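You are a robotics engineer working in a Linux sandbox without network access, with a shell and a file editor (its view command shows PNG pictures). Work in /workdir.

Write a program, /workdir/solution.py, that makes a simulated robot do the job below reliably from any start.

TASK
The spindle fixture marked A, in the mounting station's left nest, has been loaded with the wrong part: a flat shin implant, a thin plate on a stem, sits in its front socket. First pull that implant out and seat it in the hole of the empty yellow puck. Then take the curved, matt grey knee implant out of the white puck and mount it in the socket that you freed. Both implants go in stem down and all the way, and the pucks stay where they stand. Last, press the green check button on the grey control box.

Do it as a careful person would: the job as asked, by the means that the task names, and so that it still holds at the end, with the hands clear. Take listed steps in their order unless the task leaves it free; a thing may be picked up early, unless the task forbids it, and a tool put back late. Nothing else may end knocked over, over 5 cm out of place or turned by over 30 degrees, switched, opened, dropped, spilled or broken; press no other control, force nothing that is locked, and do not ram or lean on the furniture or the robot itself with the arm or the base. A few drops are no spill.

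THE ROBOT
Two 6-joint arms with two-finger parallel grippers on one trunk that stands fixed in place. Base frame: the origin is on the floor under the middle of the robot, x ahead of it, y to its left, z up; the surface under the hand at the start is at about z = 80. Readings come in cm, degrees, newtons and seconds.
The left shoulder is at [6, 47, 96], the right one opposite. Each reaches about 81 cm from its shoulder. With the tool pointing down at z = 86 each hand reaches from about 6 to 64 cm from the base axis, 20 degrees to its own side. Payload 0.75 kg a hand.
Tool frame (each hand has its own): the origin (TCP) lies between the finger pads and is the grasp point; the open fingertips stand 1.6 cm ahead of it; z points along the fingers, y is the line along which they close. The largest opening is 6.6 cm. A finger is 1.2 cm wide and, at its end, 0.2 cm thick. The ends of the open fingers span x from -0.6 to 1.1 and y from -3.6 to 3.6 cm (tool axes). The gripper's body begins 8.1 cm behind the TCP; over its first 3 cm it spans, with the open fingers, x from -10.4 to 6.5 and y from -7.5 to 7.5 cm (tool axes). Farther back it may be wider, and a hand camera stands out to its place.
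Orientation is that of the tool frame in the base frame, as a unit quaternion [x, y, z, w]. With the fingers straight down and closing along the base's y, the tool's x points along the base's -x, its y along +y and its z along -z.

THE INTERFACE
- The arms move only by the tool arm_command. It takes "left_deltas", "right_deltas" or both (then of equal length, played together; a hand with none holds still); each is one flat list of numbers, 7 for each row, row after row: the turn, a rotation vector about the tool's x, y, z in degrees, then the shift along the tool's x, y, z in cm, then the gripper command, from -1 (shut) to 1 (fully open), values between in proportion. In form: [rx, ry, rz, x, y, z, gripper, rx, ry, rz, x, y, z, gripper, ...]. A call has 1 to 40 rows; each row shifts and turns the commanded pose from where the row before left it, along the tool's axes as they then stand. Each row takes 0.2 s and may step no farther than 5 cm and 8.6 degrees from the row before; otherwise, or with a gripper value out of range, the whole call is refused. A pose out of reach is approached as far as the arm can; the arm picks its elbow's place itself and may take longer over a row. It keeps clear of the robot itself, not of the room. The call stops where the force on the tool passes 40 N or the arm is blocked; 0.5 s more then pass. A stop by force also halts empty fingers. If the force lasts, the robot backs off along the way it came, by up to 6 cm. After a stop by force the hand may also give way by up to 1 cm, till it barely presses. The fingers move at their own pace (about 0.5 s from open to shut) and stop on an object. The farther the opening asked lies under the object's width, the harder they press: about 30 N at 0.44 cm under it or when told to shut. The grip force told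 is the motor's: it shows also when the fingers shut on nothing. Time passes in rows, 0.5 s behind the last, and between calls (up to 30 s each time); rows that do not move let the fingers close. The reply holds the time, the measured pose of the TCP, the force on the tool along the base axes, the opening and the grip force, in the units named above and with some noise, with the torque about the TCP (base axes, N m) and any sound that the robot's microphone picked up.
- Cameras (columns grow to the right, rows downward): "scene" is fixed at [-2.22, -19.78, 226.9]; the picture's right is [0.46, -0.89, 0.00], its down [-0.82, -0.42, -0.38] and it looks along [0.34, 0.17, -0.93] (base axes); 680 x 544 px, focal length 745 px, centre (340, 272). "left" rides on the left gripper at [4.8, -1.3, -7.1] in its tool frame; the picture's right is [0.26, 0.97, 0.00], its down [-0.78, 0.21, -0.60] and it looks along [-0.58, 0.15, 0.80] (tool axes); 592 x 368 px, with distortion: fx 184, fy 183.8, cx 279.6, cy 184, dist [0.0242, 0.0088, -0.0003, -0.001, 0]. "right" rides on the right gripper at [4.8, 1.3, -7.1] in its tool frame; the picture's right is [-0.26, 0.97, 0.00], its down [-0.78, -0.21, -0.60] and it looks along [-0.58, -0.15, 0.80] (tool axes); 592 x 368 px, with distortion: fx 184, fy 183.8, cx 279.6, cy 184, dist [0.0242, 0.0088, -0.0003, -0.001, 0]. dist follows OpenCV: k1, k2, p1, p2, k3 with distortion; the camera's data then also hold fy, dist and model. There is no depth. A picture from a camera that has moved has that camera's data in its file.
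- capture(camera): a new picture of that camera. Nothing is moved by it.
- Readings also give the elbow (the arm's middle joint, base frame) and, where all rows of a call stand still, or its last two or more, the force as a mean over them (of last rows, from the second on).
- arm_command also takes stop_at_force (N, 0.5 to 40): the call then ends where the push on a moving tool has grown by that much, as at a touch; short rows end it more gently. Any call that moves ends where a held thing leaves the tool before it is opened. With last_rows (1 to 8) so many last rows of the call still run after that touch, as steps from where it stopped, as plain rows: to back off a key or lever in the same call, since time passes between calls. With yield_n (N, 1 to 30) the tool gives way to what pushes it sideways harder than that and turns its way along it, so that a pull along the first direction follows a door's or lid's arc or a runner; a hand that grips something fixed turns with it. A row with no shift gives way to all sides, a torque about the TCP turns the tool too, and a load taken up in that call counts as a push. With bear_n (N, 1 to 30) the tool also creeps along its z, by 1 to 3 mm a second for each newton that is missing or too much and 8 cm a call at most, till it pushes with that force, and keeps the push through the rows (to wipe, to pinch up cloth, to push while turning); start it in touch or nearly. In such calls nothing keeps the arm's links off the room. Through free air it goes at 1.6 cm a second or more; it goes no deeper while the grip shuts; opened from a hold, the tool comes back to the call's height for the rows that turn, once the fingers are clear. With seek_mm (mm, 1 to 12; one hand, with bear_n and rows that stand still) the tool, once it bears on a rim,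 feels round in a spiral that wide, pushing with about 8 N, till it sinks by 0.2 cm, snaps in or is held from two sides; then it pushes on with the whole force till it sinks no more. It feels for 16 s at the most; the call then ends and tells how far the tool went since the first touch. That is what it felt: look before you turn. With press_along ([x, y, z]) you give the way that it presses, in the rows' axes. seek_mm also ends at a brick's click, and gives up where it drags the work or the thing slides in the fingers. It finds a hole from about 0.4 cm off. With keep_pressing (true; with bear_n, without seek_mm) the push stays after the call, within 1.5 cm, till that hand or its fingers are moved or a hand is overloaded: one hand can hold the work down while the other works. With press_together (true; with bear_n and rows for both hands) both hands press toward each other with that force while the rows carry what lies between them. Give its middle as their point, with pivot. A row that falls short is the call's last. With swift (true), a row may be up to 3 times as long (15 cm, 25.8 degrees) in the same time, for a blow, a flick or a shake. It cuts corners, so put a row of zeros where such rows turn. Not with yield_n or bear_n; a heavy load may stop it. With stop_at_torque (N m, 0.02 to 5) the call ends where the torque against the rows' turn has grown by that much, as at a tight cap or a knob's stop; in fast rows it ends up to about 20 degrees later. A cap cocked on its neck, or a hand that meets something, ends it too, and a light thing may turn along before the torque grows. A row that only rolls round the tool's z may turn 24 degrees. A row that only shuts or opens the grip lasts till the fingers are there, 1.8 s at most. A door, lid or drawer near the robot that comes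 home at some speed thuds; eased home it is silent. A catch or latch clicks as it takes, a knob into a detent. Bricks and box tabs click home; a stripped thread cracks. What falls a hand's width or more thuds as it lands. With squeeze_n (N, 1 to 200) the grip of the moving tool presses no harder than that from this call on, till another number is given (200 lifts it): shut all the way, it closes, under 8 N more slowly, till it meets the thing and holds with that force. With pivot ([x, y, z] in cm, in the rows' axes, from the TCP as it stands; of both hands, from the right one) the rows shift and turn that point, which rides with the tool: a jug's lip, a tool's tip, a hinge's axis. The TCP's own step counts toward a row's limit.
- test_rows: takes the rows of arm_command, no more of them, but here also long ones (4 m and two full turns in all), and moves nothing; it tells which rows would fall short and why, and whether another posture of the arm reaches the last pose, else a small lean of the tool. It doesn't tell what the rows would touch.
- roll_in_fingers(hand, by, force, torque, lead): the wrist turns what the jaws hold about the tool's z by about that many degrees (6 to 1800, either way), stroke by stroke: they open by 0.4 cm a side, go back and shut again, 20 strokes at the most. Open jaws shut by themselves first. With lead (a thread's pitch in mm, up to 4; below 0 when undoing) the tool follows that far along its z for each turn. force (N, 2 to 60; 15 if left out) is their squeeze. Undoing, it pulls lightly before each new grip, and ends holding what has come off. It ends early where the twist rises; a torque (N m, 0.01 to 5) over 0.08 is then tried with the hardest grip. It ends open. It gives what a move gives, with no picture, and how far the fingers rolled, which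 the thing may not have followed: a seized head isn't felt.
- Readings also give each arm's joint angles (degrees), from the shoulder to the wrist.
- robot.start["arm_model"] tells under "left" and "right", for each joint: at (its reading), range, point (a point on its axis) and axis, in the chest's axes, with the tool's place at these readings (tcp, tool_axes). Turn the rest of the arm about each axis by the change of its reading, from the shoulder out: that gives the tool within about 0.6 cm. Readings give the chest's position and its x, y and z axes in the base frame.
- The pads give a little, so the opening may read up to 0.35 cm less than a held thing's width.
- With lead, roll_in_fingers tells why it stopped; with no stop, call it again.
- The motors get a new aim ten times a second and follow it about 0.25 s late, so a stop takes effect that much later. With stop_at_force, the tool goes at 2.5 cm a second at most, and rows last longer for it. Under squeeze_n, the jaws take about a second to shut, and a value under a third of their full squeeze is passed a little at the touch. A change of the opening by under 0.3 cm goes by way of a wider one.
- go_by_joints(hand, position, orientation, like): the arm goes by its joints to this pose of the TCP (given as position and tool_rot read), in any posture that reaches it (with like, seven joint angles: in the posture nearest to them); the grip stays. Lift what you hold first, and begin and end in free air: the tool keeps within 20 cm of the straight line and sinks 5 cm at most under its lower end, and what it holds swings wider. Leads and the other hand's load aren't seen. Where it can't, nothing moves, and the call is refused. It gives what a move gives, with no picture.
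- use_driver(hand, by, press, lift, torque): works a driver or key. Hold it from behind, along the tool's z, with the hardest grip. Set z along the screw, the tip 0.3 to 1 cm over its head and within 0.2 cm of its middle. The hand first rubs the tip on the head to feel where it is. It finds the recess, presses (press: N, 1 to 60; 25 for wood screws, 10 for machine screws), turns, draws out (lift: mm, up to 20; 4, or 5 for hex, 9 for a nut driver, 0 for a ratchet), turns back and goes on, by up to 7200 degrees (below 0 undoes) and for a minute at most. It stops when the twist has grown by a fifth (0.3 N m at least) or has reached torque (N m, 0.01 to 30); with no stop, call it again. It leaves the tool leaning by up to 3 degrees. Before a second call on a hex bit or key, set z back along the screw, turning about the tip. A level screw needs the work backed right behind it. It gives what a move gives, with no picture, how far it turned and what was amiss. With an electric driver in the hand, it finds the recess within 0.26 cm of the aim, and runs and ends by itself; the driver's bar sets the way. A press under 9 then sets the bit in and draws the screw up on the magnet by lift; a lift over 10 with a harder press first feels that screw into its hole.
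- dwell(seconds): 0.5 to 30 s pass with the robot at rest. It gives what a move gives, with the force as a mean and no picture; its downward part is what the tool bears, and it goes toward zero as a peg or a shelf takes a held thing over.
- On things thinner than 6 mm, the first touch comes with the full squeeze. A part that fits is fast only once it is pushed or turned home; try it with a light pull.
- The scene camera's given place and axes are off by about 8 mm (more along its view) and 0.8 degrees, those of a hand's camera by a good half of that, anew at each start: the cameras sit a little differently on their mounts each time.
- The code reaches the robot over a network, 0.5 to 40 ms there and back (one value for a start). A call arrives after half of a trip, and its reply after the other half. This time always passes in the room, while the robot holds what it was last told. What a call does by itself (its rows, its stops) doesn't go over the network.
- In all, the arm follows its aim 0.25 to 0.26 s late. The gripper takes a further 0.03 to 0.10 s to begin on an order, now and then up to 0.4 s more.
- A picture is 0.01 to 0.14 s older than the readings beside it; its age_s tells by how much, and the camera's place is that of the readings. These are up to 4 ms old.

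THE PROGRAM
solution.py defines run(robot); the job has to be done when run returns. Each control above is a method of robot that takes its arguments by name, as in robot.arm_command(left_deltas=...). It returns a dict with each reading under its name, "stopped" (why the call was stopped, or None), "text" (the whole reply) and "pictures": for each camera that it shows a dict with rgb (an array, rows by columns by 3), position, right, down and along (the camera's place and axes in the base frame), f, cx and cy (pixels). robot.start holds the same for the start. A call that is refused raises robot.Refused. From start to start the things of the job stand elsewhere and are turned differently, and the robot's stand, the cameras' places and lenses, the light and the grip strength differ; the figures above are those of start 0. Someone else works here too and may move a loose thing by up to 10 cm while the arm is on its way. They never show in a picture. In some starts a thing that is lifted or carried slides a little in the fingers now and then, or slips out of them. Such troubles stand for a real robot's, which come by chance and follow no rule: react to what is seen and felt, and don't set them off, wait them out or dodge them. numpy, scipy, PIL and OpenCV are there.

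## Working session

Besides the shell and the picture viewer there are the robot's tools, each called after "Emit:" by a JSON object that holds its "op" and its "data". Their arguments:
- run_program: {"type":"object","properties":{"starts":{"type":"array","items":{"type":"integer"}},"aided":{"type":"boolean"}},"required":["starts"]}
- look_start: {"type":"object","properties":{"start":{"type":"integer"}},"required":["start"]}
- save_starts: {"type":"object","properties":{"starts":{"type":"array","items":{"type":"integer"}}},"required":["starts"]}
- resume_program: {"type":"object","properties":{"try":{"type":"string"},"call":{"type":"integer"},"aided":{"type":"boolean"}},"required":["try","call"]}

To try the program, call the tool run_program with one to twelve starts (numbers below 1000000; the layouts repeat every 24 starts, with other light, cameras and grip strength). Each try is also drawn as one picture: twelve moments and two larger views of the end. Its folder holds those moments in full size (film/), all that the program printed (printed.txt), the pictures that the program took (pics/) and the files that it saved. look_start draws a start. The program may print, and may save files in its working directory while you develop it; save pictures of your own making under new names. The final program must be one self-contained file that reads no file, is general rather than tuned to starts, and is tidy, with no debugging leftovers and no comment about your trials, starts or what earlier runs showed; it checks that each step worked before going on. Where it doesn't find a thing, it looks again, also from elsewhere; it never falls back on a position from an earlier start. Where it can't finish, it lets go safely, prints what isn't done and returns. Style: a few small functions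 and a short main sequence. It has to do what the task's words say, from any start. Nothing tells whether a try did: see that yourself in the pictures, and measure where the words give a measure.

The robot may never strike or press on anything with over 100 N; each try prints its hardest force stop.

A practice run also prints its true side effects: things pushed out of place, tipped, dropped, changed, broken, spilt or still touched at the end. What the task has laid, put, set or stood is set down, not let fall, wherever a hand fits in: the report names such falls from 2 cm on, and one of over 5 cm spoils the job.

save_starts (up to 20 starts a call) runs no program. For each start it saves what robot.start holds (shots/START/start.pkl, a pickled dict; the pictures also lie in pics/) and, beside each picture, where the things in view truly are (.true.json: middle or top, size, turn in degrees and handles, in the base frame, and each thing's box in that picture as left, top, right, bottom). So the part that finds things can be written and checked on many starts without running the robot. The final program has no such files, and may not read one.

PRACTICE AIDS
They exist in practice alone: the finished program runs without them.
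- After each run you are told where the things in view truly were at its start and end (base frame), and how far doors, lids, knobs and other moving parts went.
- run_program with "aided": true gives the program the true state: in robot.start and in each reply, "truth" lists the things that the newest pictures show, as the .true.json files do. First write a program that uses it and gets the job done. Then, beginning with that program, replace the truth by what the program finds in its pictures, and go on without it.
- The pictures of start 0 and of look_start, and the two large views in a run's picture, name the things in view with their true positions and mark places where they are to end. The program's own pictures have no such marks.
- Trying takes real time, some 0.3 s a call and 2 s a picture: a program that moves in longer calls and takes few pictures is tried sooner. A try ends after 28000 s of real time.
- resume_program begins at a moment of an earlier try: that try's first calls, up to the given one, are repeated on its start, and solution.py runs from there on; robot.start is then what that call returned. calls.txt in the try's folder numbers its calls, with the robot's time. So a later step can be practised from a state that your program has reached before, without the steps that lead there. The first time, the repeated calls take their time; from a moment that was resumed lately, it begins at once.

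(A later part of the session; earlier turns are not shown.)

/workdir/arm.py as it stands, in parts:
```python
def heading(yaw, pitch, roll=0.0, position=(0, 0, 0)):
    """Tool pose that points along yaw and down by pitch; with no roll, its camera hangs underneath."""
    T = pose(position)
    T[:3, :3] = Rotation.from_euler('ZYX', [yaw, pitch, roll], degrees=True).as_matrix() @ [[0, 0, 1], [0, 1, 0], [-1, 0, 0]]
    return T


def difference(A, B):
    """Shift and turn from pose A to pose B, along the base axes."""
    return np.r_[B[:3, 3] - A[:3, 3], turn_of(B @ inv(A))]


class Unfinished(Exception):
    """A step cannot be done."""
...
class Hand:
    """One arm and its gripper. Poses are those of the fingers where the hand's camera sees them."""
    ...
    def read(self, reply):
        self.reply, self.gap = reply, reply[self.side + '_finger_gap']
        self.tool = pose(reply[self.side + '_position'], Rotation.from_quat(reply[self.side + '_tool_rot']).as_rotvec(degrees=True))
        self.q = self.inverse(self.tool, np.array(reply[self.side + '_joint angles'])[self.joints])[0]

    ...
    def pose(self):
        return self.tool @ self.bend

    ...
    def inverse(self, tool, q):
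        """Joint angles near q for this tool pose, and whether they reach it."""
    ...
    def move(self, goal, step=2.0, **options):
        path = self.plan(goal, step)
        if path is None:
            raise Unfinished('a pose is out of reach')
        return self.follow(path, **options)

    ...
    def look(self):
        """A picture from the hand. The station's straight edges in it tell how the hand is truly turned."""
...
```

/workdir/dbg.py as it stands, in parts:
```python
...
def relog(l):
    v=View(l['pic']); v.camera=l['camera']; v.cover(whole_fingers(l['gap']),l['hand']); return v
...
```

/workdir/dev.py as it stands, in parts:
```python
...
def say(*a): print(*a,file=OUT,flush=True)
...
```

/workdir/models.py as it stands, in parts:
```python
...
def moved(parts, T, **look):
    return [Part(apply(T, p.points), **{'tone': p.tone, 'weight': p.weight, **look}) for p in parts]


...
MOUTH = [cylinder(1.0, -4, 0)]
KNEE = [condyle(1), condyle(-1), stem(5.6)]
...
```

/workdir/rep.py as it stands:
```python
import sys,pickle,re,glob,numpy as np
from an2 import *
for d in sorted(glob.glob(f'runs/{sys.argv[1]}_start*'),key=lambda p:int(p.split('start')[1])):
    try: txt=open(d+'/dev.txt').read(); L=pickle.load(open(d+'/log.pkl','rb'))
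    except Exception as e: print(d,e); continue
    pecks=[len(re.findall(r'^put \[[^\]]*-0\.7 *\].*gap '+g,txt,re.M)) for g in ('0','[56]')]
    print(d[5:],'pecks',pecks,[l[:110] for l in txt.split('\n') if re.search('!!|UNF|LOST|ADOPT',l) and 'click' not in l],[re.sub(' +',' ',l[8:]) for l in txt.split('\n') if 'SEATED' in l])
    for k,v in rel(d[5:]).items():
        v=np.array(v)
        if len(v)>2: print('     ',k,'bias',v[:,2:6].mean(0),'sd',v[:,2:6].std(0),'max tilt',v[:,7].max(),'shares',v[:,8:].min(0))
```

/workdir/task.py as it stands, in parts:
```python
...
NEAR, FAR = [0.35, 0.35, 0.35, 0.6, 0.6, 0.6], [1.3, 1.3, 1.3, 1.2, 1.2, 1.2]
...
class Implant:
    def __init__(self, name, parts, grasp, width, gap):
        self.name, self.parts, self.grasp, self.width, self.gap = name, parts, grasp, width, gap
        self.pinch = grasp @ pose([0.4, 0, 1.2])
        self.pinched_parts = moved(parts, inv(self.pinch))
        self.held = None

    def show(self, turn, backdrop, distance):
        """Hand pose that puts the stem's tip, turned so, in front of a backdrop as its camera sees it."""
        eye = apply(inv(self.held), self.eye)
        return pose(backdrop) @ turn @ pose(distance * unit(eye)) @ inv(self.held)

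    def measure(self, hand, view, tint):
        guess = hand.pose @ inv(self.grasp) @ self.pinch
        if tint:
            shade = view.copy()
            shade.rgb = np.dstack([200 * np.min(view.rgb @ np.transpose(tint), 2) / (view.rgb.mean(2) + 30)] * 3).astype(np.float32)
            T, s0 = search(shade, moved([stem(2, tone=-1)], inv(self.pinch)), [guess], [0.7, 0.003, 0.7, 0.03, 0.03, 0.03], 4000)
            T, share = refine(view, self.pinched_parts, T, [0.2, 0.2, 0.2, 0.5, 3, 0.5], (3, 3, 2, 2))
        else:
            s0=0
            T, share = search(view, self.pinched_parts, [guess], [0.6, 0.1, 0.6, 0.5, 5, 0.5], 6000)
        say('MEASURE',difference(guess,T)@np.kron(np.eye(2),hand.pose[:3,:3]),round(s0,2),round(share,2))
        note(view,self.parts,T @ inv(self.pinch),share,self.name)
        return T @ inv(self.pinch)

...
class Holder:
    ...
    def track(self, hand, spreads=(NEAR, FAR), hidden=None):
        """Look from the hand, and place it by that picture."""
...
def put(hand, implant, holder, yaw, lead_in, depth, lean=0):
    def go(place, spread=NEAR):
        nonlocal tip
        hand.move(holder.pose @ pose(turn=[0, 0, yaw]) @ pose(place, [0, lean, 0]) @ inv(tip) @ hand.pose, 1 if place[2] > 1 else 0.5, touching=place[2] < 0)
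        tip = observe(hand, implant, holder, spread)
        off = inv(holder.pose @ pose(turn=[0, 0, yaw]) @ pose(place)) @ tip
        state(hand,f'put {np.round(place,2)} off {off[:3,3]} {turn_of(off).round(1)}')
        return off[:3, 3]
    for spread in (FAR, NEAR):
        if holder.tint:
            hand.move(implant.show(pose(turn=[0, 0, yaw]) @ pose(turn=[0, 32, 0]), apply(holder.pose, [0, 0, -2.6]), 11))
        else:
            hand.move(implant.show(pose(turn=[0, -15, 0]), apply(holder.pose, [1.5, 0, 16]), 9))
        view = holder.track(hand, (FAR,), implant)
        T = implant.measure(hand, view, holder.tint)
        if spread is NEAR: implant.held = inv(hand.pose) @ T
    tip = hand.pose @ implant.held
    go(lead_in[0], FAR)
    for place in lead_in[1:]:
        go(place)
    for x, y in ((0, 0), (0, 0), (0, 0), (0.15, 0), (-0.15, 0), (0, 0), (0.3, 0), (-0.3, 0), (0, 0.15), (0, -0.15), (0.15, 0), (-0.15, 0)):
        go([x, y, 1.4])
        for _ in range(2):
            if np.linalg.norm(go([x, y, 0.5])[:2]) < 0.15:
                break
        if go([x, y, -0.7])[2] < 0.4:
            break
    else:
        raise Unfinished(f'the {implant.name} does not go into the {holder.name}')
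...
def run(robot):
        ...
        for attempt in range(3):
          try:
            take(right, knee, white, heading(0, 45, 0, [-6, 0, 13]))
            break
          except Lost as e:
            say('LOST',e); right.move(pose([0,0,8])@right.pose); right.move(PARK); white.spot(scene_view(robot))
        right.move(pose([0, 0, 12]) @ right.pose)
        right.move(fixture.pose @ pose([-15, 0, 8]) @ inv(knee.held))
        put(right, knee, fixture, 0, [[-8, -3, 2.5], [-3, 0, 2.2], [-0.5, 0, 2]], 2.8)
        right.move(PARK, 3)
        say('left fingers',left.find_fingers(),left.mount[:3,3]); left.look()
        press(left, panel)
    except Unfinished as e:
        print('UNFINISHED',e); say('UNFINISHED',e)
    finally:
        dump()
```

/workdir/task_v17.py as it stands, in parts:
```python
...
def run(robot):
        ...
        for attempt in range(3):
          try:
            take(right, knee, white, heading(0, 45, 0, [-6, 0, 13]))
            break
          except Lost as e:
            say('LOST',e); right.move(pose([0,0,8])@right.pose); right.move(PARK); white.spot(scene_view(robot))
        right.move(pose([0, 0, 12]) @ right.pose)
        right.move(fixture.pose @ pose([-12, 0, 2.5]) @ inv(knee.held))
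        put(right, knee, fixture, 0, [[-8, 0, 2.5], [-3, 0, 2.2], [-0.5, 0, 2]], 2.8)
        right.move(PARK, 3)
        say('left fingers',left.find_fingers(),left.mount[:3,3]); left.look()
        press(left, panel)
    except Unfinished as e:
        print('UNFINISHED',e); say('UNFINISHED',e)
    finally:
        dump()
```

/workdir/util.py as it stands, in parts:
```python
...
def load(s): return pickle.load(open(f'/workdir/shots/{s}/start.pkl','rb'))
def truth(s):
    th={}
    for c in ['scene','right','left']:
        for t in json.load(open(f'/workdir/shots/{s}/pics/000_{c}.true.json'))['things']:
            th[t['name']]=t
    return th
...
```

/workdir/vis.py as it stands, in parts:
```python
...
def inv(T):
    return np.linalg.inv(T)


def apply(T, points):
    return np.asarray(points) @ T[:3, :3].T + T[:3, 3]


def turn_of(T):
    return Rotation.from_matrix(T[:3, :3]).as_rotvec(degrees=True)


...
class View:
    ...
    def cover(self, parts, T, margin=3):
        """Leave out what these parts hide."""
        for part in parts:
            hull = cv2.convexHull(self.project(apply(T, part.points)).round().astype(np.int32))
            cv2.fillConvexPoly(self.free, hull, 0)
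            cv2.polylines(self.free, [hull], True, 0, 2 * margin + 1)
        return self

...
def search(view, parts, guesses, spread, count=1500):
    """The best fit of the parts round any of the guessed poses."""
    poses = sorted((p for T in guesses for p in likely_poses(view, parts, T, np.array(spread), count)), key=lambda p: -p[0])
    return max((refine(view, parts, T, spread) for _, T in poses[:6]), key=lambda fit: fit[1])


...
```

View /workdir/mine/a.png

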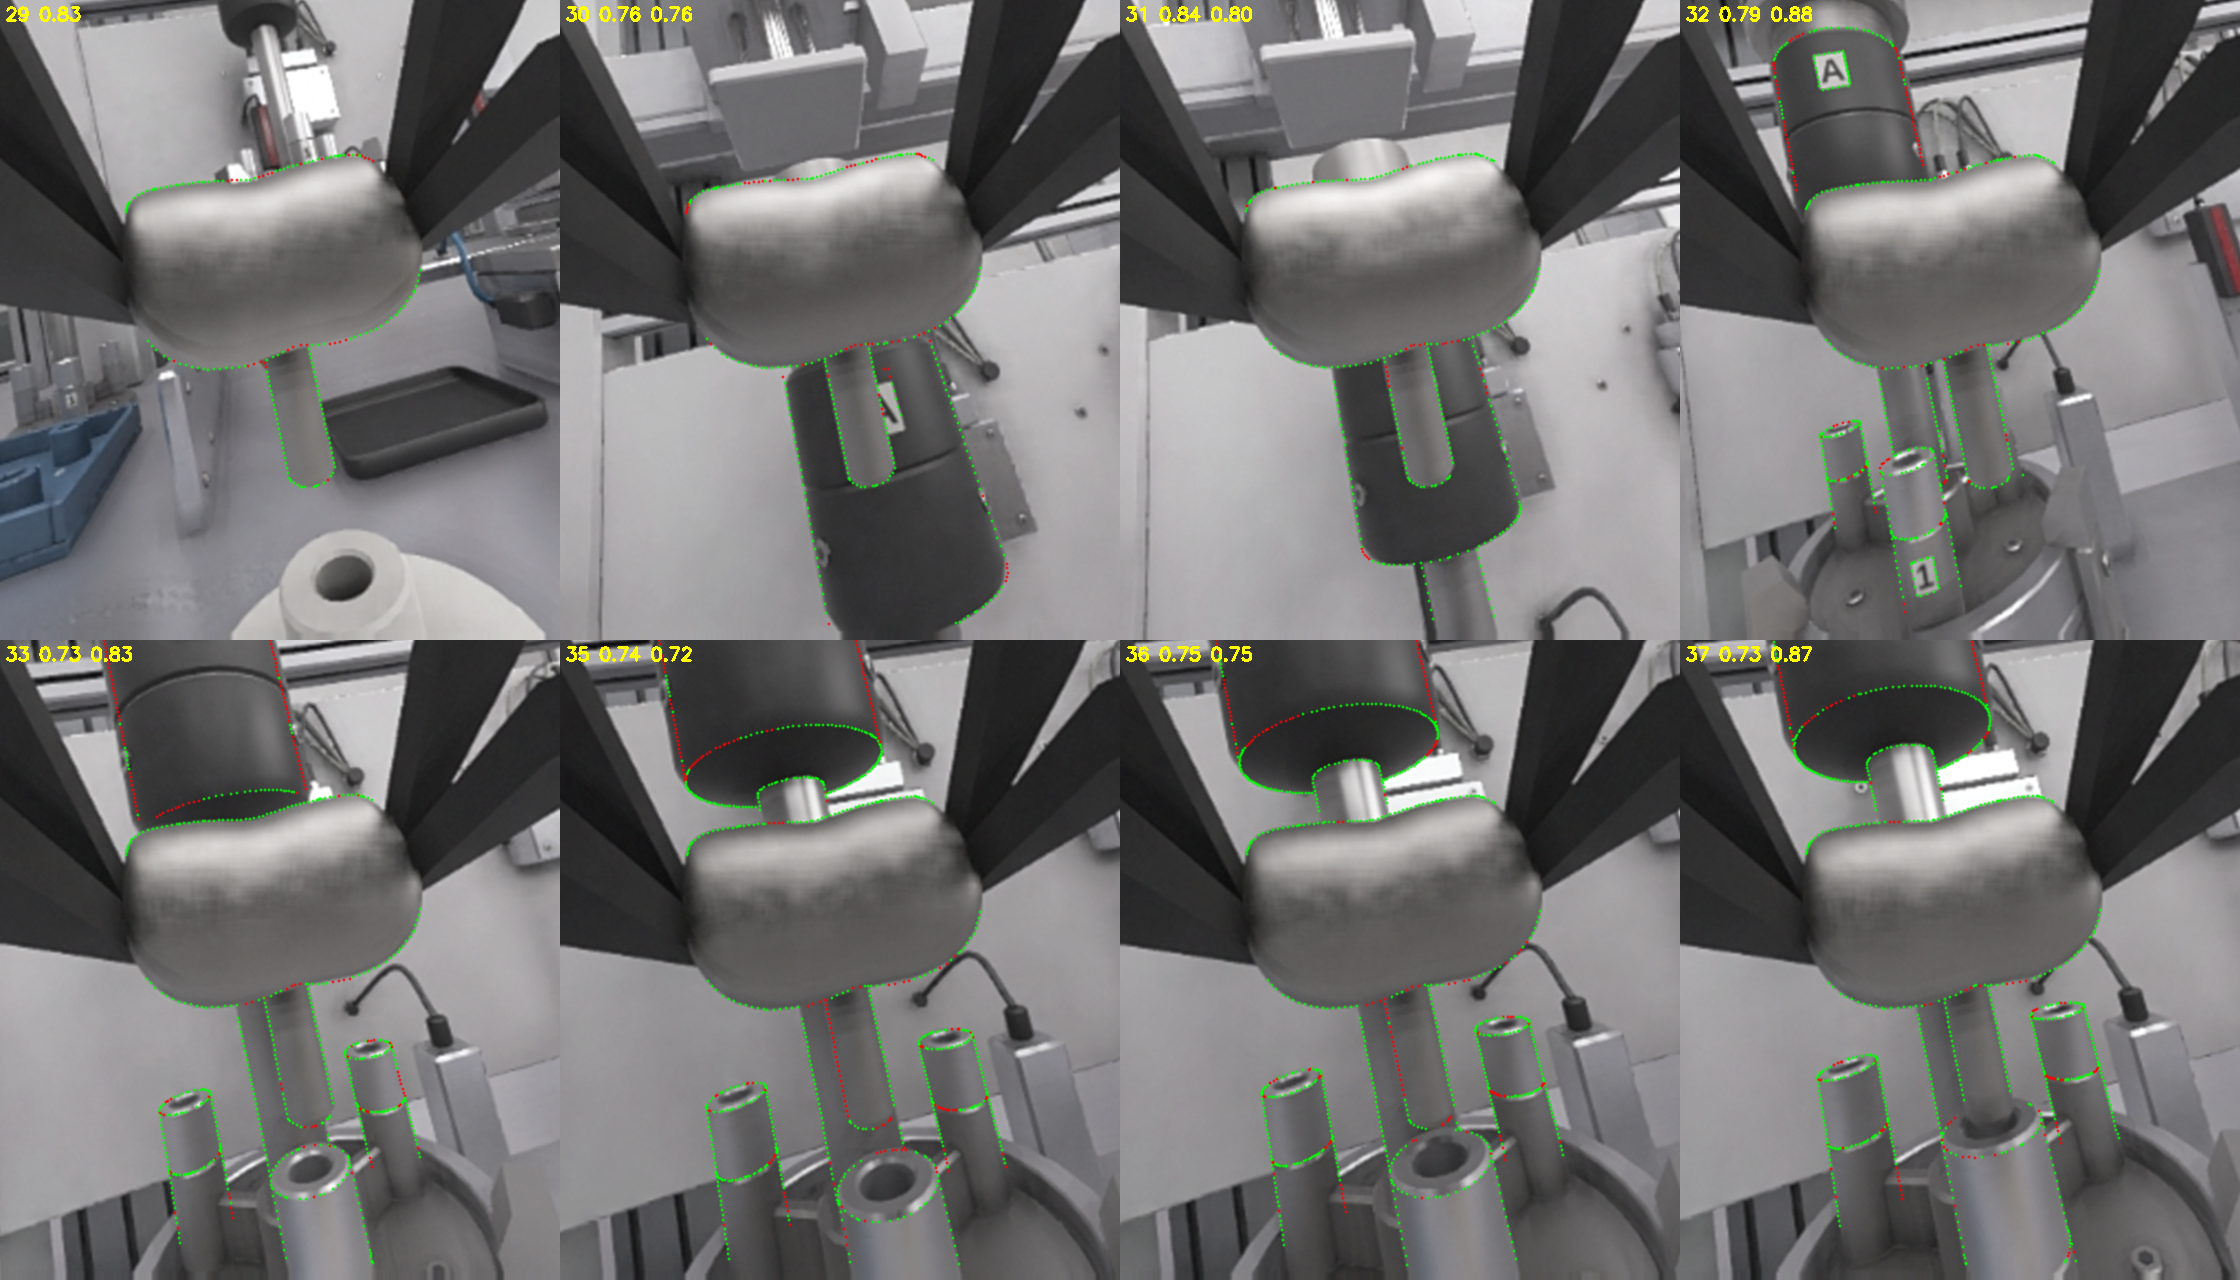

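```bash
cd /workdir && cat > ev3.py <<'E'
from dbg import *
import sys,glob
exec(open('arm.py').read().split('class Unfinished')[0])
grasp=pose([0, 0, 4.97]) @ heading(0, 30) @ pose([0, 0, -2.0]); pinch=grasp@pose([0.0,0,-0.4]); PP=moved(KNEE,inv(pinch))
for run in sys.argv[1:]:
    L=pickle.load(open(f'runs/{run}/log.pkl','rb'))
    for i,l in enumerate(L):
        if 'hand' not in l or not l['fits'] or not 5<l['gap']<6.3 or i>52: continue
        H=l['fits'][0][1]; th={t['name']:t for t in l['truth']}; I=l['fits'][-1]
        v=relog(l); g=l['hand']@inv(grasp)@pinch
        if len(l['fits'])>1: v.cover(MOUTH,H)
        T,share=search(v,PP,[g],[0.5,0.1,0.5,1.5,4,1.5],6000)
        d=inv(g)@T; T=T@inv(pinch); t=th['matt knee implant']
        def err(T): return (apply(T,[0,0,3.9])-H[:3,3]-np.array(t['centre'])+[69.5,-19,105.6])
        print(i,'tip',apply(inv(H),T[:3,3]),'old',err(I[1]),round(I[2],2),'new',err(T),round(share,2),d[:3,3],turn_of(d).round(1),turn_of(T).round(1),t['tilt'],t['yaw']+90)
E
python ev3.py 019_start7
cat > ik.py <<'E'
from dbg import *
exec(open('arm.py').read())
class R: pass
r=R(); r.start=load(0); h=Hand(r,'right'); print(h.limits)
for fx in ([69.5,-19],[69.5,-14],[74.5,-24],[74.5,-14]):
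  for p,a in ((20,-0.3),(25,0),(30,0)):
    grasp=pose([0, 0, 4.97]) @ heading(0, p) @ pose([-a, 0, -2.0]); F=pose(fx+[105.6]); out=[]
    for T in (pose([0.5,0,2.5]),pose([0.5,0,-2.6]),pose([-7,0,18],[0,-15,0])):
        q,ok=h.inverse(F@T@grasp,np.array([34,34,51,-56,44,62.])); out.append((q.round().astype(int).tolist(),bool(ok)))
    print(fx,p,out)
E
python ik.py; python - <<'E'
from util import *
for s in range(24):
    t=truth(s); print(s,t['flat shin implant']['centre'],t['matt knee implant']['centre'],t.get('yellow puck socket',{}).get('top'),end=' | ' if s%2==0 else '\n')
E
```

```text
26 tip [-0.66 -0.04 -2.79] old [25.55 -7.96 21.02] 0.76 new [25.37 -7.96 20.77] 0.76 [-0.04 -0.01  0.2 ] [0.2 7.8 0.5] [ 0.1  7.8 -0.1] 0 1.0
27 tip [0.08 0.01 0.01] old [25.69 -7.8  22.9 ] 0.79 new [25.73 -7.79 22.9 ] 0.54 [ 0.01 -0.07  0.12] [-0.7  0.3  0.2] [0.  0.9 0.7] 1 1.0
28 tip [ 0.12 -0.01  0.01] old [25.71 -7.81 20.5 ] 0.82 new [25.78 -7.81 20.51] 0.85 [-0.01 -0.04  0.14] [-0.9  0.4  0. ] [0.1 0.8 1.4] 1 1.0
29 tip [ 0.02 -0.   -0.01] old [25.63 -8.04 18.8 ] 0.83 new [25.65 -8.03 18.79] 0.83 [ 0.   -0.07  0.13] [-1.3  0.3 -0.4] [0.4 0.5 1.7] 1 1.0
30 tip [-5.49  1.25 18.45] old [ 1.19 -0.33 -0.4 ] 0.76 new [ 1.4  -0.36 -0.42] 0.71 [-0.06 -0.04  0.32] [1.1 1.2 1.8] [  1.6 -16.6   0.5] 18 2.0
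31 tip [-6.81  1.6  17.38] old [1.28 0.26 0.04] 0.8 new [ 1.49  0.22 -0.  ] 0.71 [-0.06 -0.06  0.31] [-0.5  1.2  0.5] [ -0.1 -11.9  -2.2] 14 0.0
32 tip [-9.3  -3.1   2.35] old [ 0.   -0.05  0.06] 0.88 new [ 0.   -0.04  0.05] 0.88 [-0.   -0.02  0.12] [-0.8  0.7  0.3] [ 0.6 -1.5  3. ] 2 3.0
33 tip [-2.87 -0.15  2.65] old [0.07 0.   0.05] 0.83 new [ 0.08 -0.    0.05] 0.83 [-0.02 -0.02  0.1 ] [0.3 0.7 1.3] [ 0.8 -0.8 -0.4] 1 1.0
34 tip [-0.27 -0.03  2.35] old [0.01 0.02 0.02] 0.67 new [0.13 0.01 0.05] 0.7 [-0.03 -0.07  0.16] [-0.4 -0.7  0. ] [-0.6 -1.4  1.1] 0 1.0
35 tip [-0.05  0.03  1.42] old [0.04 0.02 0.02] 0.72 new [0.05 0.01 0.02] 0.71 [ 0.   -0.03  0.15] [0.3 0.8 1.2] [ 0.2 -0.1 -0.3] 0 1.0
36 tip [-0.29  0.01  0.79] old [ 0.02 -0.05  0.04] 0.75 new [-0.19 -0.01 -0.02] 0.78 [-0.   -0.02  0.01] [-0.5  3.7  0.7] [0.3 2.9 0.8] 0 1.0
37 tip [-0.18 -0.03  0.02] old [0.02 0.   0.05] 0.87 new [-0.08  0.01  0.02] 0.9 [-0.01 -0.    0.07] [0.1 3.  1.5] [ 0.8  1.5 -0.3] 1 1.0
38 tip [ 0.22 -0.28  1.27] old [0.04 0.02 0.07] 0.79 new [0.05 0.03 0.07] 0.83 [-0.03 -0.04  0.15] [-0.5  0.9  0.7] [-0.1 -1.   0.6] 2 1.0
39 tip [-0.25 -0.01  0.57] old [ 0.01 -0.04  0.01] 0.79 new [-0.15 -0.01 -0.03] 0.84 [-0.   -0.02  0.02] [-0.6  3.6  0.9] [0.1 2.9 0.7] 0 1.0
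40 tip [-0.05 -0.03 -0.  ] old [0.05 0.04 0.03] 0.88 new [-0.07  0.06 -0.  ] 0.9 [ 0.   -0.04  0.05] [-0.8  3.1  0.7] [0.1 1.2 1.1] 2 1.0
41 tip [-0.32 -0.    1.65] old [0.05 0.02 0.09] 0.74 new [-0.06  0.06 -0.17] 0.67 [-0.08 -0.01  0.25] [-0.8  7.4  0.8] [0.6 5.4 0.7] 2 1.0
42 tip [-0.21  0.34  0.21] old [ 0.43 -0.22  0.11] 0.54 new [ 0.31 -0.03  0.1 ] 0.69 [-0.04 -0.09  0.04] [-3.3  2.5  0.6] [1.2 1.8 3.5] 3 4.0
43 tip [-0.05  0.69 -0.04] old [ 0.38 -0.08  0.11] 0.61 new [ 0.68  0.29 -0.04] 0.59 [-0.27  0.24  0.55] [-3.3  5.8  0.7] [1.7 3.3 4. ] 2 4.0
44 tip [-0.44  0.06  1.71] old [ 0.3  -0.08  0.1 ] 0.6 new [ 0.04 -0.03  0.01] 0.68 [-0.01 -0.   -0.07] [-2.6  4.4  1. ] [-0.2  2.7  2. ] 2 3.0
45 tip [-0.38  0.06  0.14] old [ 0.42 -0.1   0.09] 0.65 new [ 0.09 -0.04  0.03] 0.77 [-0.   -0.06 -0.08] [-2.1  4.9  1.5] [0.  3.9 1.4] 3 3.0
46 tip [-0.46  0.07  0.04] old [ 0.35 -0.12  0.11] 0.67 new [-0.02 -0.04  0.03] 0.79 [-0.   -0.04 -0.11] [-2.9  5.4  0.8] [0.3 3.5 2.3] 2 3.0
47 tip [-0.66  0.08  1.6 ] old [ 0.2  -0.05  0.16] 0.62 new [ 0.02 -0.01  0.1 ] 0.7 [-0.02 -0.02 -0.06] [-2.5  4.4  1. ] [-0.2  2.6  2. ] 2 3.0
48 tip [-0.6   0.1   0.33] old [ 0.39 -0.15  0.1 ] 0.62 new [ 0.04 -0.06  0.02] 0.76 [-0.02 -0.06 -0.06] [-2.6  5.6  0.7] [-0.4  3.6  2.2] 2 3.0
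49 tip [-0.84  0.1  -0.12] old [ 0.35 -0.16  0.12] 0.58 new [ 0.11 -0.09 -0.15] 0.69 [-0.1  -0.05  0.2 ] [-1.5  9.5  1.5] [-0.2  8.1  1.1] 2 3.0
50 tip [-0.99  0.08 -0.11] old [ 0.46 -0.11  0.13] 0.6 new [ 0.14 -0.04 -0.15] 0.74 [-0.06 -0.    0.15] [-1.1 10.   1.8] [0.3 7.8 0.8] 2 4.0
51 tip [-0.68  0.07  1.78] old [ 0.19 -0.08  0.13] 0.62 new [ 0.   -0.04  0.08] 0.71 [ 0.   -0.04 -0.08] [-2.5  4.7  0.6] [0.3 2.7 2.5] 2 4.0
52 tip [-0.59  0.08  0.46] old [ 0.33 -0.07  0.16] 0.66 new [-0.1   0.04  0.05] 0.86 [ 0.02  0.   -0.12] [-3.   6.4  0.9] [0.6 4.2 2.3] 2 3.0
[[-175. -104.    2. -175. -105. -175.]
 [ 175.   70.  178.  175.  126.  175.]]
[69.5, -19] 20 [([33, 34, 51, -51, 41, 56], True), ([33, 34, 61, -61, 36, 69], True), ([40, 17, 60, -68, 44, 64], True)]
[69.5, -19] 25 [([32, 37, 41, -41, 48, 45], True), ([32, 35, 54, -49, 40, 56], True), ([40, 19, 52, -57, 49, 53], True)]
[69.5, -19] 30 [([32, 43, 28, -33, 58, 36], True), ([32, 38, 47, -39, 47, 46], True), ([39, 22, 43, -48, 55, 45], True)]
[69.5, -14] 20 [([37, 44, 32, -48, 50, 51], True), ([37, 42, 47, -58, 42, 64], True), ([45, 26, 45, -66, 50, 60], True)]
[69.5, -14] 25 [([37, 58, 2, -36, 66, 34], False), ([37, 45, 37, -46, 49, 52], True), ([45, 30, 34, -56, 56, 49], True)]
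[69.5, -14] 30 [([36, 54, 8, -33, 68, 33], False), ([36, 51, 22, -37, 59, 42], True), ([44, 37, 17, -47, 66, 38], False)]
[74.5, -24] 20 [([25, 40, 40, -40, 39, 42], True), ([25, 39, 52, -51, 31, 55], True), ([31, 20, 55, -59, 37, 56], True)]
[74.5, -24] 25 [([25, 47, 23, -30, 51, 31], True), ([25, 41, 43, -38, 39, 42], True), ([31, 22, 47, -47, 43, 44], True)]
[74.5, -24] 30 [([25, 49, 17, -24, 59, 26], False), ([25, 46, 32, -29, 49, 33], True), ([31, 26, 36, -39, 52, 35], True)]
[74.5, -14] 20 [([34, 59, 6, -37, 56, 36], False), ([34, 63, 6, -41, 53, 40], False), ([41, 50, 2, -50, 58, 36], False)]
[74.5, -14] 25 [([34, 57, 6, -32, 60, 32], False), ([34, 62, 6, -35, 57, 36], False), ([41, 46, 6, -46, 61, 35], False)]
[74.5, -14] 30 [([33, 56, 6, -29, 65, 30], False), ([33, 60, 6, -30, 62, 33], False), ([40, 45, 6, -41, 65, 32], False)]
0 [69.4, -19.0, 105.6] [44.0, -11.0, 85.9] [42.9, -35.6, 82.0] | 1 [69.4, -19.0, 105.6] [44.0, -11.0, 85.9] [40.5, -28.4, 82.0]
2 [69.4, -19.0, 105.6] [44.0, -11.0, 85.9] [40.8, -34.3, 82.0] | 3 [69.4, -19.0, 105.6] [44.0, -11.0, 85.9] [39.2, -26.3, 82.0]
4 [69.4, -19.0, 105.6] [44.0, -11.0, 85.9] [34.4, -26.9, 82.0] | 5 [69.4, -19.0, 105.6] [44.0, -11.0, 85.9] [40.0, -29.8, 82.0]
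6 [69.4, -19.0, 105.6] [44.0, -11.0, 85.9] [46.7, -26.2, 82.0] | 7 [69.4, -19.0, 105.6] [44.0, -11.0, 85.9] [34.9, -28.9, 82.0]
8 [69.4, -19.0, 105.6] [44.0, -11.0, 85.9] [47.0, -32.3, 82.0] | 9 [69.4, -19.0, 105.6] [44.0, -11.0, 85.9] [36.2, -25.9, 82.0]
10 [69.4, -19.0, 105.6] [44.0, -11.0, 85.9] [45.6, -37.8, 82.0] | 11 [69.4, -14.0, 105.6] [44.0, -6.0, 85.9] [41.5, -29.9, 82.0]
12 [69.3, -24.0, 105.6] [44.0, -16.0, 85.9] [42.0, -43.6, 82.0] | 13 [69.4, -19.0, 105.6] [44.0, -11.0, 85.9] [48.8, -37.8, 82.0]
14 [74.4, -24.0, 105.6] [49.0, -16.0, 85.9] [41.9, -40.0, 82.0] | 15 [69.4, -19.0, 105.6] [44.0, -11.0, 85.9] [35.7, -24.1, 82.0]
16 [69.4, -19.0, 105.6] [44.0, -11.0, 85.9] [43.1, -23.4, 82.0] | 17 [69.4, -19.0, 105.6] [44.0, -11.0, 85.9] [44.3, -35.7, 82.0]
18 [69.4, -14.0, 105.6] [44.0, -6.0, 85.9] [37.0, -26.7, 82.0] | 19 [69.4, -19.0, 105.6] [44.0, -11.0, 85.9] [48.1, -34.8, 82.0]
20 [69.4, -19.0, 105.6] [44.0, -11.0, 85.9] [44.0, -23.4, 82.0] | 21 [69.4, -24.0, 105.6] [44.0, -16.0, 85.9] [42.9, -28.9, 82.0]
22 [74.4, -24.0, 105.6] [49.0, -16.0, 85.9] [47.0, -40.5, 82.0] | 23 [69.4, -19.0, 105.6] [44.0, -11.0, 85.9] [38.8, -36.6, 82.0]
```

```bash
cd /workdir && python - <<'E'
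s=open('task.py').read()
s=s.replace("heading(0, 30) @ pose([0, 0, -2.0])","heading(0, 20) @ pose([0.2, 0, -2.0])")
a=s.index("    for spread in (FAR, NEAR):\n        if holder.tint:"); b=s.index("    tip = hand.pose @ implant.held\n    go(lead_in[0]")
s=s[:a]+'''    if holder.tint:
        for spread in (FAR, NEAR):
            hand.move(implant.show(pose(turn=[0, 0, yaw]) @ pose(turn=[0, 32, 0]), apply(holder.pose, [0, 0, -2.6]), 11))
            view = holder.track(hand, (FAR,), implant)
    else:
        hand.move(implant.show(pose(turn=[0, -12, 0]), apply(holder.pose, [1.5, 0, 15.5]), 9))
        view = hand.look()
    implant.held = inv(hand.pose) @ implant.measure(hand, view, holder.tint)
'''+s[b:]
s=s.replace("self.pinch = grasp @ pose([0.4, 0, 1.2])","self.pinch = grasp @ pose([0.4, 0, 1.2] if name=='shin' else [0,0,-0.4])")
s=s.replace("[0.6, 0.1, 0.6, 0.5, 5, 0.5], 6000)","[0.6, 0.1, 0.6, 1.5, 5, 1.5], 12000)")
s=s.replace("[[-8, -3, 2.5], [-3, 0, 2.2], [-0.5, 0, 2]]","[[-8, 0, 2.5], [-3, 0, 2.2], [-0.5, 0, 2]]")
open('task.py','w').write(s)
s=s.replace("    for x, y in ((0, 0), (0, 0), (0, 0),","""    if not holder.tint:
        for x,y in ((0,0),(0.2,0),(-0.2,0),(0,0.17),(0,-0.17),(0.15,0.12),(-0.15,-0.12),(0.15,-0.12),(-0.15,0.12)):
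            for lean,sweep in ((0,0),(0,0.25),(5,0.25),(5,0)):
                go([x-sweep, y, 1.2])
                for _ in range(3):
                    o=go([x-sweep, y, 0.4])
                    if np.linalg.norm(o[:2]) < 0.12: break
                p=go([x+sweep*1.7, y, -0.7])
                say('EXP',lean,sweep,x,y,'from',o+[x,y,0.4],'to',p+[x+sweep*1.7,y,-0.7],'IN' if p[2]<0.4 else '--','slip',difference(hand.pose@implant.held,tip),hand.gap)
                go([x, y, 0.8])
        raise Unfinished('exp')
    for x, y in ((0, 0), (0, 0), (0, 0),""")
open('task_exp.py','w').write(s)
E
cat vis.py models.py arm.py dev.py task_exp.py > solution.py; python -c "import solution"
```

```text
(no output)
```

Emit:
{"op": "run_program", "data": {"starts": [8], "aided": true}}

```text
start 8: the program ran to its end; ended at 512 s after 428 calls; force stops 0; side effects: casting is still touched; casting does not stay where it was left; picture: runs/020_start8/film.png
truly, at the start (base frame, cm): flat shin implant middle [69.4, -19.0, 105.6], turned -90.0 degrees; yellow puck socket top [47.0, -32.3, 82.0], turned -113.0 degrees; matt knee implant middle [44.0, -11.0, 85.9], turned -90.0 degrees; check button middle [61.7, 35.0, 86.8], slid to -0.0 (shut 0.0, open 0.5); carrier puck middle [47.0, -32.3, 82.3], turned -113.0 degrees; emergency stop button middle [62.7, 52.8, 88.7], slid to 0.0 (shut 0.0, open 0.9); nest selector switch middle [62.0, 46.5, 87.1], turned to -40.0 degrees (shut -40.0, open 40.0); turn button middle [61.7, 40.5, 86.8], slid to -0.0 (shut 0.0, open 0.5)
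truly, at the end (base frame, cm): flat shin implant middle [46.9, -32.2, 84.6], turned -105.0 degrees; yellow puck socket top [47.1, -32.3, 82.0], turned -113.0 degrees; matt knee implant middle [68.4, -18.9, 110.1], turned -90.0 degrees; check button middle [61.7, 35.0, 86.8], slid to -0.0 (shut 0.0, open 0.5); spindle fixture middle [75.0, -19.0, 119.0], turned -90.0 degrees; left turning nest middle [75.0, -19.0, 95.9], turned to -0.0 degrees (shut 0.0, open 360.0); catch tray middle [60.5, -20.0, 80.7], turned -90.0 degrees; spindle fixture middle [86.5, 11.0, 101.0], turned -70.0 degrees; right turning nest middle [75.0, -51.0, 95.9], turned to 0.0 degrees (shut 0.0, open 360.0); carrier puck middle [47.1, -32.3, 82.3], turned -113.0 degrees; carrier puck middle [44.0, -10.9, 82.3], turned -90.0 degrees; hold-down plate middle [75.2, -19.0, 152.3], slid to -0.0 (shut 0.0, open 8.0); emergency stop button middle [62.7, 52.8, 88.7], slid to 0.0 (shut 0.0, open 0.9); nest selector switch middle [62.0, 46.5, 87.1], turned to -40.0 degrees (shut -40.0, open 40.0); turn button middle [61.7, 40.5, 86.8], slid to -0.0 (shut 0.0, open 0.5)
truly, parts that move: check button slides from 0 (shut) to 5 (open) mm: -0 at the start, -0 to -0 on the way, -0 at the end; emergency stop button slides from 0 (shut) to 9 (open) mm: 0 at the start, 0 to 0 on the way, 0 at the end; nest selector switch turns from -40 (shut) to 40 (open) degrees: -40 at the start, -40 to -40 on the way, -40 at the end; turn button slides from 0 (shut) to 5 (open) mm: -0 at the start, -0 to -0 on the way, -0 at the end; left turning nest turns from 0 (shut) to 360 (open) degrees: -0 at the start, -0 to -0 on the way, -0 at the end; right turning nest turns from 0 (shut) to 360 (open) degrees: 0 at the start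, 0 to 0 on the way, 0 at the end; middle table drawer slides from 0 (shut) to 380 (open) mm: 0 at the start, 0 to 0 on the way, 0 at the end; hold-down plate slides from 0 (shut) to 80 (open) mm: -0 at the start, -0 to -0 on the way, -0 at the end
UNFINISHED exp
```

```bash
cd /workdir; grep -E "EXP|MEAS" runs/020_start8/dev.txt | sort -s -k2,3 | cut -c1-150; python rep.py 020
```

```text
EXP 0 0 0 0 from [ 0.07 -0.1   0.36] to [-0.02  0.02 -0.59] IN slip [-0.02  0.05  0.02 -0.21  0.09  0.26] 5.65
EXP 0 0 0.2 0 from [0.19 0.11 0.14] to [0.03 0.12 0.14] -- slip [ 0.02 -0.07  0.02 -1.2   0.16  0.72] 5.65
EXP 0 0 -0.2 0 from [-0.23 -0.08  0.77] to [-0.08 -0.08  0.23] -- slip [ 0.09 -0.06  0.01 -0.75  0.34  0.05] 5.62
EXP 0 0 0 0.17 from [0.1  0.21 0.62] to [0.07 0.06 0.28] -- slip [ 0.17 -0.07  0.08 -0.62 -0.15  0.15] 5.62
EXP 0 0 0 -0.17 from [-0.28 -0.33  0.21] to [ 0.12 -0.1   0.31] -- slip [0.15 0.06 0.05 0.37 0.4  0.6 ] 5.62
EXP 0 0 0.15 0.12 from [-0.01  0.17  0.3 ] to [0.3  0.35 0.4 ] -- slip [ 0.16  0.05  0.17 -0.52 -0.52  0.92] 5.62
EXP 0 0 -0.15 -0.12 from [-0.23 -0.12  0.47] to [-0.22 -0.13  0.35] -- slip [-0.09 -0.01 -0.08 -1.2   1.48  0.2 ] 5.61
EXP 0 0 0.15 -0.12 from [ 0.19 -0.1   0.39] to [ 0.08 -0.21 -0.71] IN slip [-0.01  0.05 -0.1   0.19  0.35  0.34] 5.6
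EXP 0 0 -0.15 0.12 from [-0.15  0.14  0.19] to [-0.2   0.16 -0.54] IN slip [ 0.06  0.09 -0.05  0.75  0.09  0.31] 5.6
EXP 0 0.25 0 0 from [ 0.04 -0.05  0.07] to [0.16 0.07 0.07] -- slip [-0.01 -0.05 -0.   -0.7   0.13  0.68] 5.65
EXP 0 0.25 0.2 0 from [0.21 0.06 0.48] to [0.53 0.02 0.16] -- slip [ 0.06 -0.06  0.02 -0.94  0.18  0.75] 5.62
EXP 0 0.25 -0.2 0 from [-0.12  0.04  0.39] to [-0.04 -0.06  0.25] -- slip [ 0.12 -0.06  0.06 -0.76  0.13  0.2 ] 5.62
EXP 0 0.25 0 0.17 from [-0.09  0.18  0.56] to [0.53 0.47 0.3 ] -- slip [ 0.25  0.08  0.1  -0.2  -0.44  0.74] 5.62
EXP 0 0.25 0 -0.17 from [ 0.06 -0.07  0.37] to [ 0.34 -0.37  0.37] -- slip [ 0.08 -0.09  0.1  -1.14 -0.28  0.18] 5.62
EXP 0 0.25 0.15 0.12 from [0.01 0.13 0.26] to [0.7  0.46 0.44] -- slip [ 0.19  0.05  0.16 -0.48 -0.83  0.9 ] 5.62
EXP 0 0.25 -0.15 -0.12 from [-0.14 -0.15  0.58] to [-0.01 -0.03  0.36] -- slip [-0.12 -0.03 -0.15 -1.84  1.47  0.34] 5.61
EXP 0 0.25 0.15 -0.12 from [ 0.17 -0.07  0.34] to [ 0.41 -0.16  0.26] -- slip [ 0.06  0.05 -0.04 -0.03  0.13  0.59] 5.6
EXP 0 0.25 -0.15 0.12 from [-0.22  0.19  0.35] to [0.1  0.15 0.23] -- slip [-0.    0.07 -0.03  0.05  0.22  0.45] 5.6
EXP 5 0 0 0 from [ 0.01 -0.07  0.68] to [0.09 0.04 0.11] -- slip [ 0.05 -0.01  0.06 -0.39 -0.03  0.35] 5.65
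EXP 5 0 0.2 0 from [0.2  0.04 0.19] to [ 0.23 -0.06  0.16] -- slip [ 0.11 -0.02  0.06 -0.6   0.    0.27] 5.62
EXP 5 0 -0.2 0 from [-0.28  0.01  0.47] to [-0.27  0.03  0.26] -- slip [ 0.14 -0.07  0.06 -0.73 -0.05  0.24] 5.62
EXP 5 0 0 0.17 from [-0.02 -0.06  0.56] to [-0.02 -0.05  0.3 ] -- slip [ 0.12 -0.1   0.09 -0.95 -0.2  -0.2 ] 5.62
EXP 5 0 0 -0.17 from [-0.28 -0.25  0.25] to [ 0.01 -0.15  0.41] -- slip [ 0.17  0.04  0.15 -0.33 -0.86  0.81] 5.62
EXP 5 0 0.15 0.12 from [0.17 0.08 0.78] to [0.19 0.06 0.31] -- slip [ 0.06 -0.02 -0.03 -1.34  0.73  0.43] 5.61
EXP 5 0 -0.15 -0.12 from [-0.22 -0.14 -0.22] to [-0.04 -0.11 -0.77] IN slip [-0.07  0.07 -0.03  0.12  0.54  0.31] 5.6
EXP 5 0 0.15 -0.12 from [ 0.16 -0.03 -0.38] to [ 0.13  0.01 -1.1 ] IN slip [-0.    0.   -0.05 -0.12 -0.03 -0.02] 5.6
EXP 5 0 -0.15 0.12 from [-0.07  0.19  0.69] to [-0.14  0.18 -0.81] IN slip [ 0.04  0.06 -0.03  0.6   0.09  0.27] 5.6
EXP 5 0.25 0 0 from [0.01 0.08 0.65] to [ 0.35 -0.05 -0.56] IN slip [ 0.06  0.01  0.02 -0.56 -0.09  0.5 ] 5.65
EXP 5 0.25 0.2 0 from [0.25 0.04 0.47] to [ 0.53 -0.05 -0.66] IN slip [ 0.09 -0.05  0.06 -0.86  0.09  0.26] 5.62
EXP 5 0.25 -0.2 0 from [-0.22 -0.01  0.83] to [ 0.17 -0.07  0.16] -- slip [ 0.08 -0.07  0.03 -0.72  0.67  0.2 ] 5.62
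EXP 5 0.25 0 0.17 from [-0.09  0.15  0.85] to [0.52 0.33 0.28] -- slip [ 0.21  0.08  0.1  -0.2  -0.46  1.  ] 5.62
EXP 5 0.25 0 -0.17 from [ 0.06 -0.15  0.52] to [ 0.21 -0.11  0.33] -- slip [ 0.08 -0.1   0.12 -1.21 -0.57  0.47] 5.62
EXP 5 0.25 0.15 0.12 from [0.07 0.12 0.23] to [0.8  0.21 0.3 ] -- slip [ 0.04 -0.02 -0.   -1.4   0.81  0.5 ] 5.61
EXP 5 0.25 -0.15 -0.12 from [-0.19 -0.2   0.42] to [ 0.45  0.03 -0.3 ] IN slip [ 0.03  0.06 -0.06  0.42 -0.03  0.31] 5.6
EXP 5 0.25 0.15 -0.12 from [ 0.05 -0.15  1.02] to [ 0.54 -0.17 -0.6 ] IN slip [ 0.02  0.07 -0.04  0.28 -0.28  0.31] 5.6
EXP 5 0.25 -0.15 0.12 from [-0.22  0.13  0.78] to [ 0.19  0.16 -0.02] -- slip [ 0.04  0.04 -0.04 -0.1   0.21  0.57] 5.6
MEASURE [ 0.03 -0.   -0.16 -0.16 -0.8   0.41] 0.42 0.75
MEASURE [-0.01 -0.06  0.03 -0.28  0.73  0.06] 0 0.83
020_start8 pecks [1, 36] ['UNFINISHED exp'] ['[ 0.06 0.06 -2.65 0.31 1.01 -8.92]']
      ('shin', 'yellow ') bias [-0.05 -0.03  0.02  1.23] sd [0.06 0.11 0.08 0.39] max tilt 32.0 shares [0.75 0.7 ]
```

```bash
cd /workdir && python - <<'E'
from dbg import *
import re
L=pickle.load(open('runs/020_start8/log.pkl','rb'))
txt=open('runs/020_start8/dev.txt').read().split('\n')
puts={}
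for k,l in enumerate(txt):
    m=re.match(r'  fit (\d+) knee',l)
    if m and txt[k+1].startswith('put'): puts[int(m.group(1))]=txt[k+1]
for i,l in enumerate(L):
    if i not in puts or i>130: continue
    p=puts[i]
    if '-0.7' not in p[:26] and i>42: continue
    t={t['name']:t for t in l['truth']}['matt knee implant']; H=l['fits'][0][1]; I=l['fits'][-1][1]
    print(i,p[4:24],'est tip',apply(inv(H),I[:3,3]),turn_of(I).round(1),'true c',np.array(t['centre'])-[69.5,-19,109.5],t['tilt'],'err',apply(I,[0,0,3.9])-H[:3,3]-np.array(t['centre'])+[69.5,-19,105.6],re.search(r'F \[[^\]]*\]',p).group(0),round(l['fits'][-1][2],2))
E
```

```text
33 [-8.   0.   2.5] off est tip [-8.13  0.17  2.18] [0.5 0.5 0.2] true c [-8.2  0.2  2.1] 1 err [ 0.11 -0.06  0.08] F [2 3 4] 0.83
34 [-3.   0.   2.2] off est tip [-2.9  -0.02  2.38] [-0.1 -0.6 -0.4] true c [-3.   0.   2.4] 1 err [ 0.06 -0.02 -0.02] F [-22 -14 -10] 0.81
35 [-0.5  0.   2. ] off est tip [-0.44 -0.09  2.19] [-0.1 -0.   0. ] true c [-0.5 -0.1  2.1] 1 err [0.06 0.01 0.09] F [-23 -17 -11] 0.81
36 [0.  0.  1.2] off [- est tip [-0.03 -0.03  0.96] [-0.2  0.4  0.1] true c [-0.1  0.   0.9] 0 err [ 0.1  -0.02  0.06] F [-2  0  2] 0.79
37 [0.  0.  0.4] off [  est tip [ 0.07 -0.1   0.36] [-0.1 -0.  -0.1] true c [ 0.  -0.1  0.3] 1 err [0.06 0.01 0.06] F [22 15  2] 0.83
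38 [ 0.   0.  -0.7] off est tip [-0.02  0.02 -0.59] [0.2 0.2 0. ] true c [-0.1  0.  -0.7] 1 err [0.09 0.   0.11] F [21 14  2] 0.81
39 [0.  0.  0.8] off [0 est tip [0.11 0.02 0.81] [-0.1 -0.3  0.4] true c [0.  0.  0.7] 1 err [0.09 0.03 0.11] F [ -6  -5 -12] 0.77
40 [-0.25  0.    1.2 ]  est tip [-0.03 -0.07  0.74] [-0.2  0.1  0. ] true c [-0.1 -0.1  0.6] 1 err [0.08 0.04 0.14] F [ 8  4 -7] 0.79
41 [-0.25  0.    0.4 ]  est tip [-0.21 -0.05  0.07] [-0.2  0.4 -0.1] true c [-0.3  0.   0. ] 0 err [ 0.12 -0.04  0.07] F [27 19  2] 0.81
42 [ 0.42  0.   -0.7 ]  est tip [0.16 0.07 0.07] [-0.3 -0.4  0.7] true c [0.1 0.1 0. ] 1 err [ 0.04 -0.01  0.07] F [-23 -13  -4] 0.78
46 [ 0.42  0.   -0.7 ]  est tip [ 0.35 -0.05 -0.56] [-0.2  5.   0.2] true c [ 0.5  0.  -0.7] 7 err [ 0.19 -0.04  0.12] F [-25 -15  -8] 0.68
51 [ 0.   0.  -0.7] off est tip [0.09 0.04 0.11] [ 0.3  4.  -0.1] true c [0.2 0.1 0. ] 5 err [ 0.16 -0.08  0.1 ] F [30 19  7] 0.67
55 [ 0.2  0.  -0.7] off est tip [0.03 0.12 0.14] [-0.1 -0.6  0.3] true c [-0.2  0.2  0. ] 1 err [ 0.19 -0.07  0.14] F [25 17  4] 0.69
59 [ 0.62  0.   -0.7 ]  est tip [0.53 0.02 0.16] [ 0.1 -0.8  0.8] true c [0.2 0.1 0. ] 1 err [ 0.27 -0.09  0.16] F [-10  -6  -2] 0.68
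64 [ 0.62  0.   -0.7 ]  est tip [ 0.53 -0.05 -0.66] [-0.6  5.  -0.3] true c [ 0.5  0.  -0.9] 9 err [ 0.37 -0.01  0.23] F [-26 -17 -10] 0.67
68 [ 0.2  0.  -0.7] off est tip [ 0.23 -0.06  0.16] [0.5 4.2 0.2] true c [0.1 0.  0. ] 8 err [ 0.42 -0.09  0.15] F [30 19  7] 0.64
74 [-0.2  0.  -0.7] off est tip [-0.08 -0.08  0.23] [-0.5 -0.6  0.2] true c [-0.5  0.   0. ] 3 err [ 0.38 -0.05  0.23] F [14 12  9] 0.65
78 [ 0.22  0.   -0.7 ]  est tip [-0.04 -0.06  0.25] [ 0.  -0.2 -0.1] true c [-0.4  0.   0. ] 4 err [ 0.34 -0.06  0.25] F [-23 -14  -6] 0.58
83 [ 0.22  0.   -0.7 ]  est tip [ 0.17 -0.07  0.16] [ 0.5  4.9 -0.2] true c [0.1 0.  0. ] 9 err [ 0.41 -0.1   0.15] F [-25 -16  -8] 0.46
87 [-0.2  0.  -0.7] off est tip [-0.27  0.03  0.26] [0.3 4.3 0.5] true c [-0.4  0.1  0. ] 9 err [ 0.42 -0.09  0.24] F [27 19  7] 0.6
93 [ 0.    0.17 -0.7 ]  est tip [0.07 0.06 0.28] [-0.4 -1.4  0.3] true c [-0.4  0.2  0. ] 3 err [ 0.37 -0.11  0.28] F [24 18  3] 0.63
98 [ 0.42  0.17 -0.7 ]  est tip [0.53 0.47 0.3 ] [ 1.  -1.   0.7] true c [0.  0.4 0. ] 4 err [0.45 0.01 0.3 ] F [-24 -16  -8] 0.69
103 [ 0.42  0.17 -0.7 ]  est tip [0.52 0.33 0.28] [0.7 4.  1.3] true c [0.3 0.2 0. ] 10 err [0.5  0.09 0.27] F [-25 -16  -8] 0.61
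109 [ 0.    0.17 -0.7 ]  est tip [-0.02 -0.05  0.3 ] [-0.2  4.5 -1. ] true c [-0.2  0.   0. ] 10 err [ 0.48 -0.04  0.29] F [27 19  8] 0.53
115 [ 0.   -0.17 -0.7 ]  est tip [ 0.12 -0.1   0.31] [ 1.2 -2.3  0.2] true c [-0.5 -0.2  0. ] 4 err [0.46 0.02 0.31] F [22 16  4] 0.57
120 [ 0.42 -0.17 -0.7 ]  est tip [ 0.34 -0.37  0.37] [-0.7 -1.7 -0.5] true c [-0.2 -0.2  0. ] 5 err [ 0.43 -0.12  0.37] F [-15 -10  -2] 0.58
126 [ 0.42 -0.17 -0.7 ]  est tip [ 0.21 -0.11  0.33] [-0.   4.3  0.5] true c [0.1 0.  0. ] 13 err [ 0.41 -0.1   0.32] F [-25 -16  -7] 0.53
```

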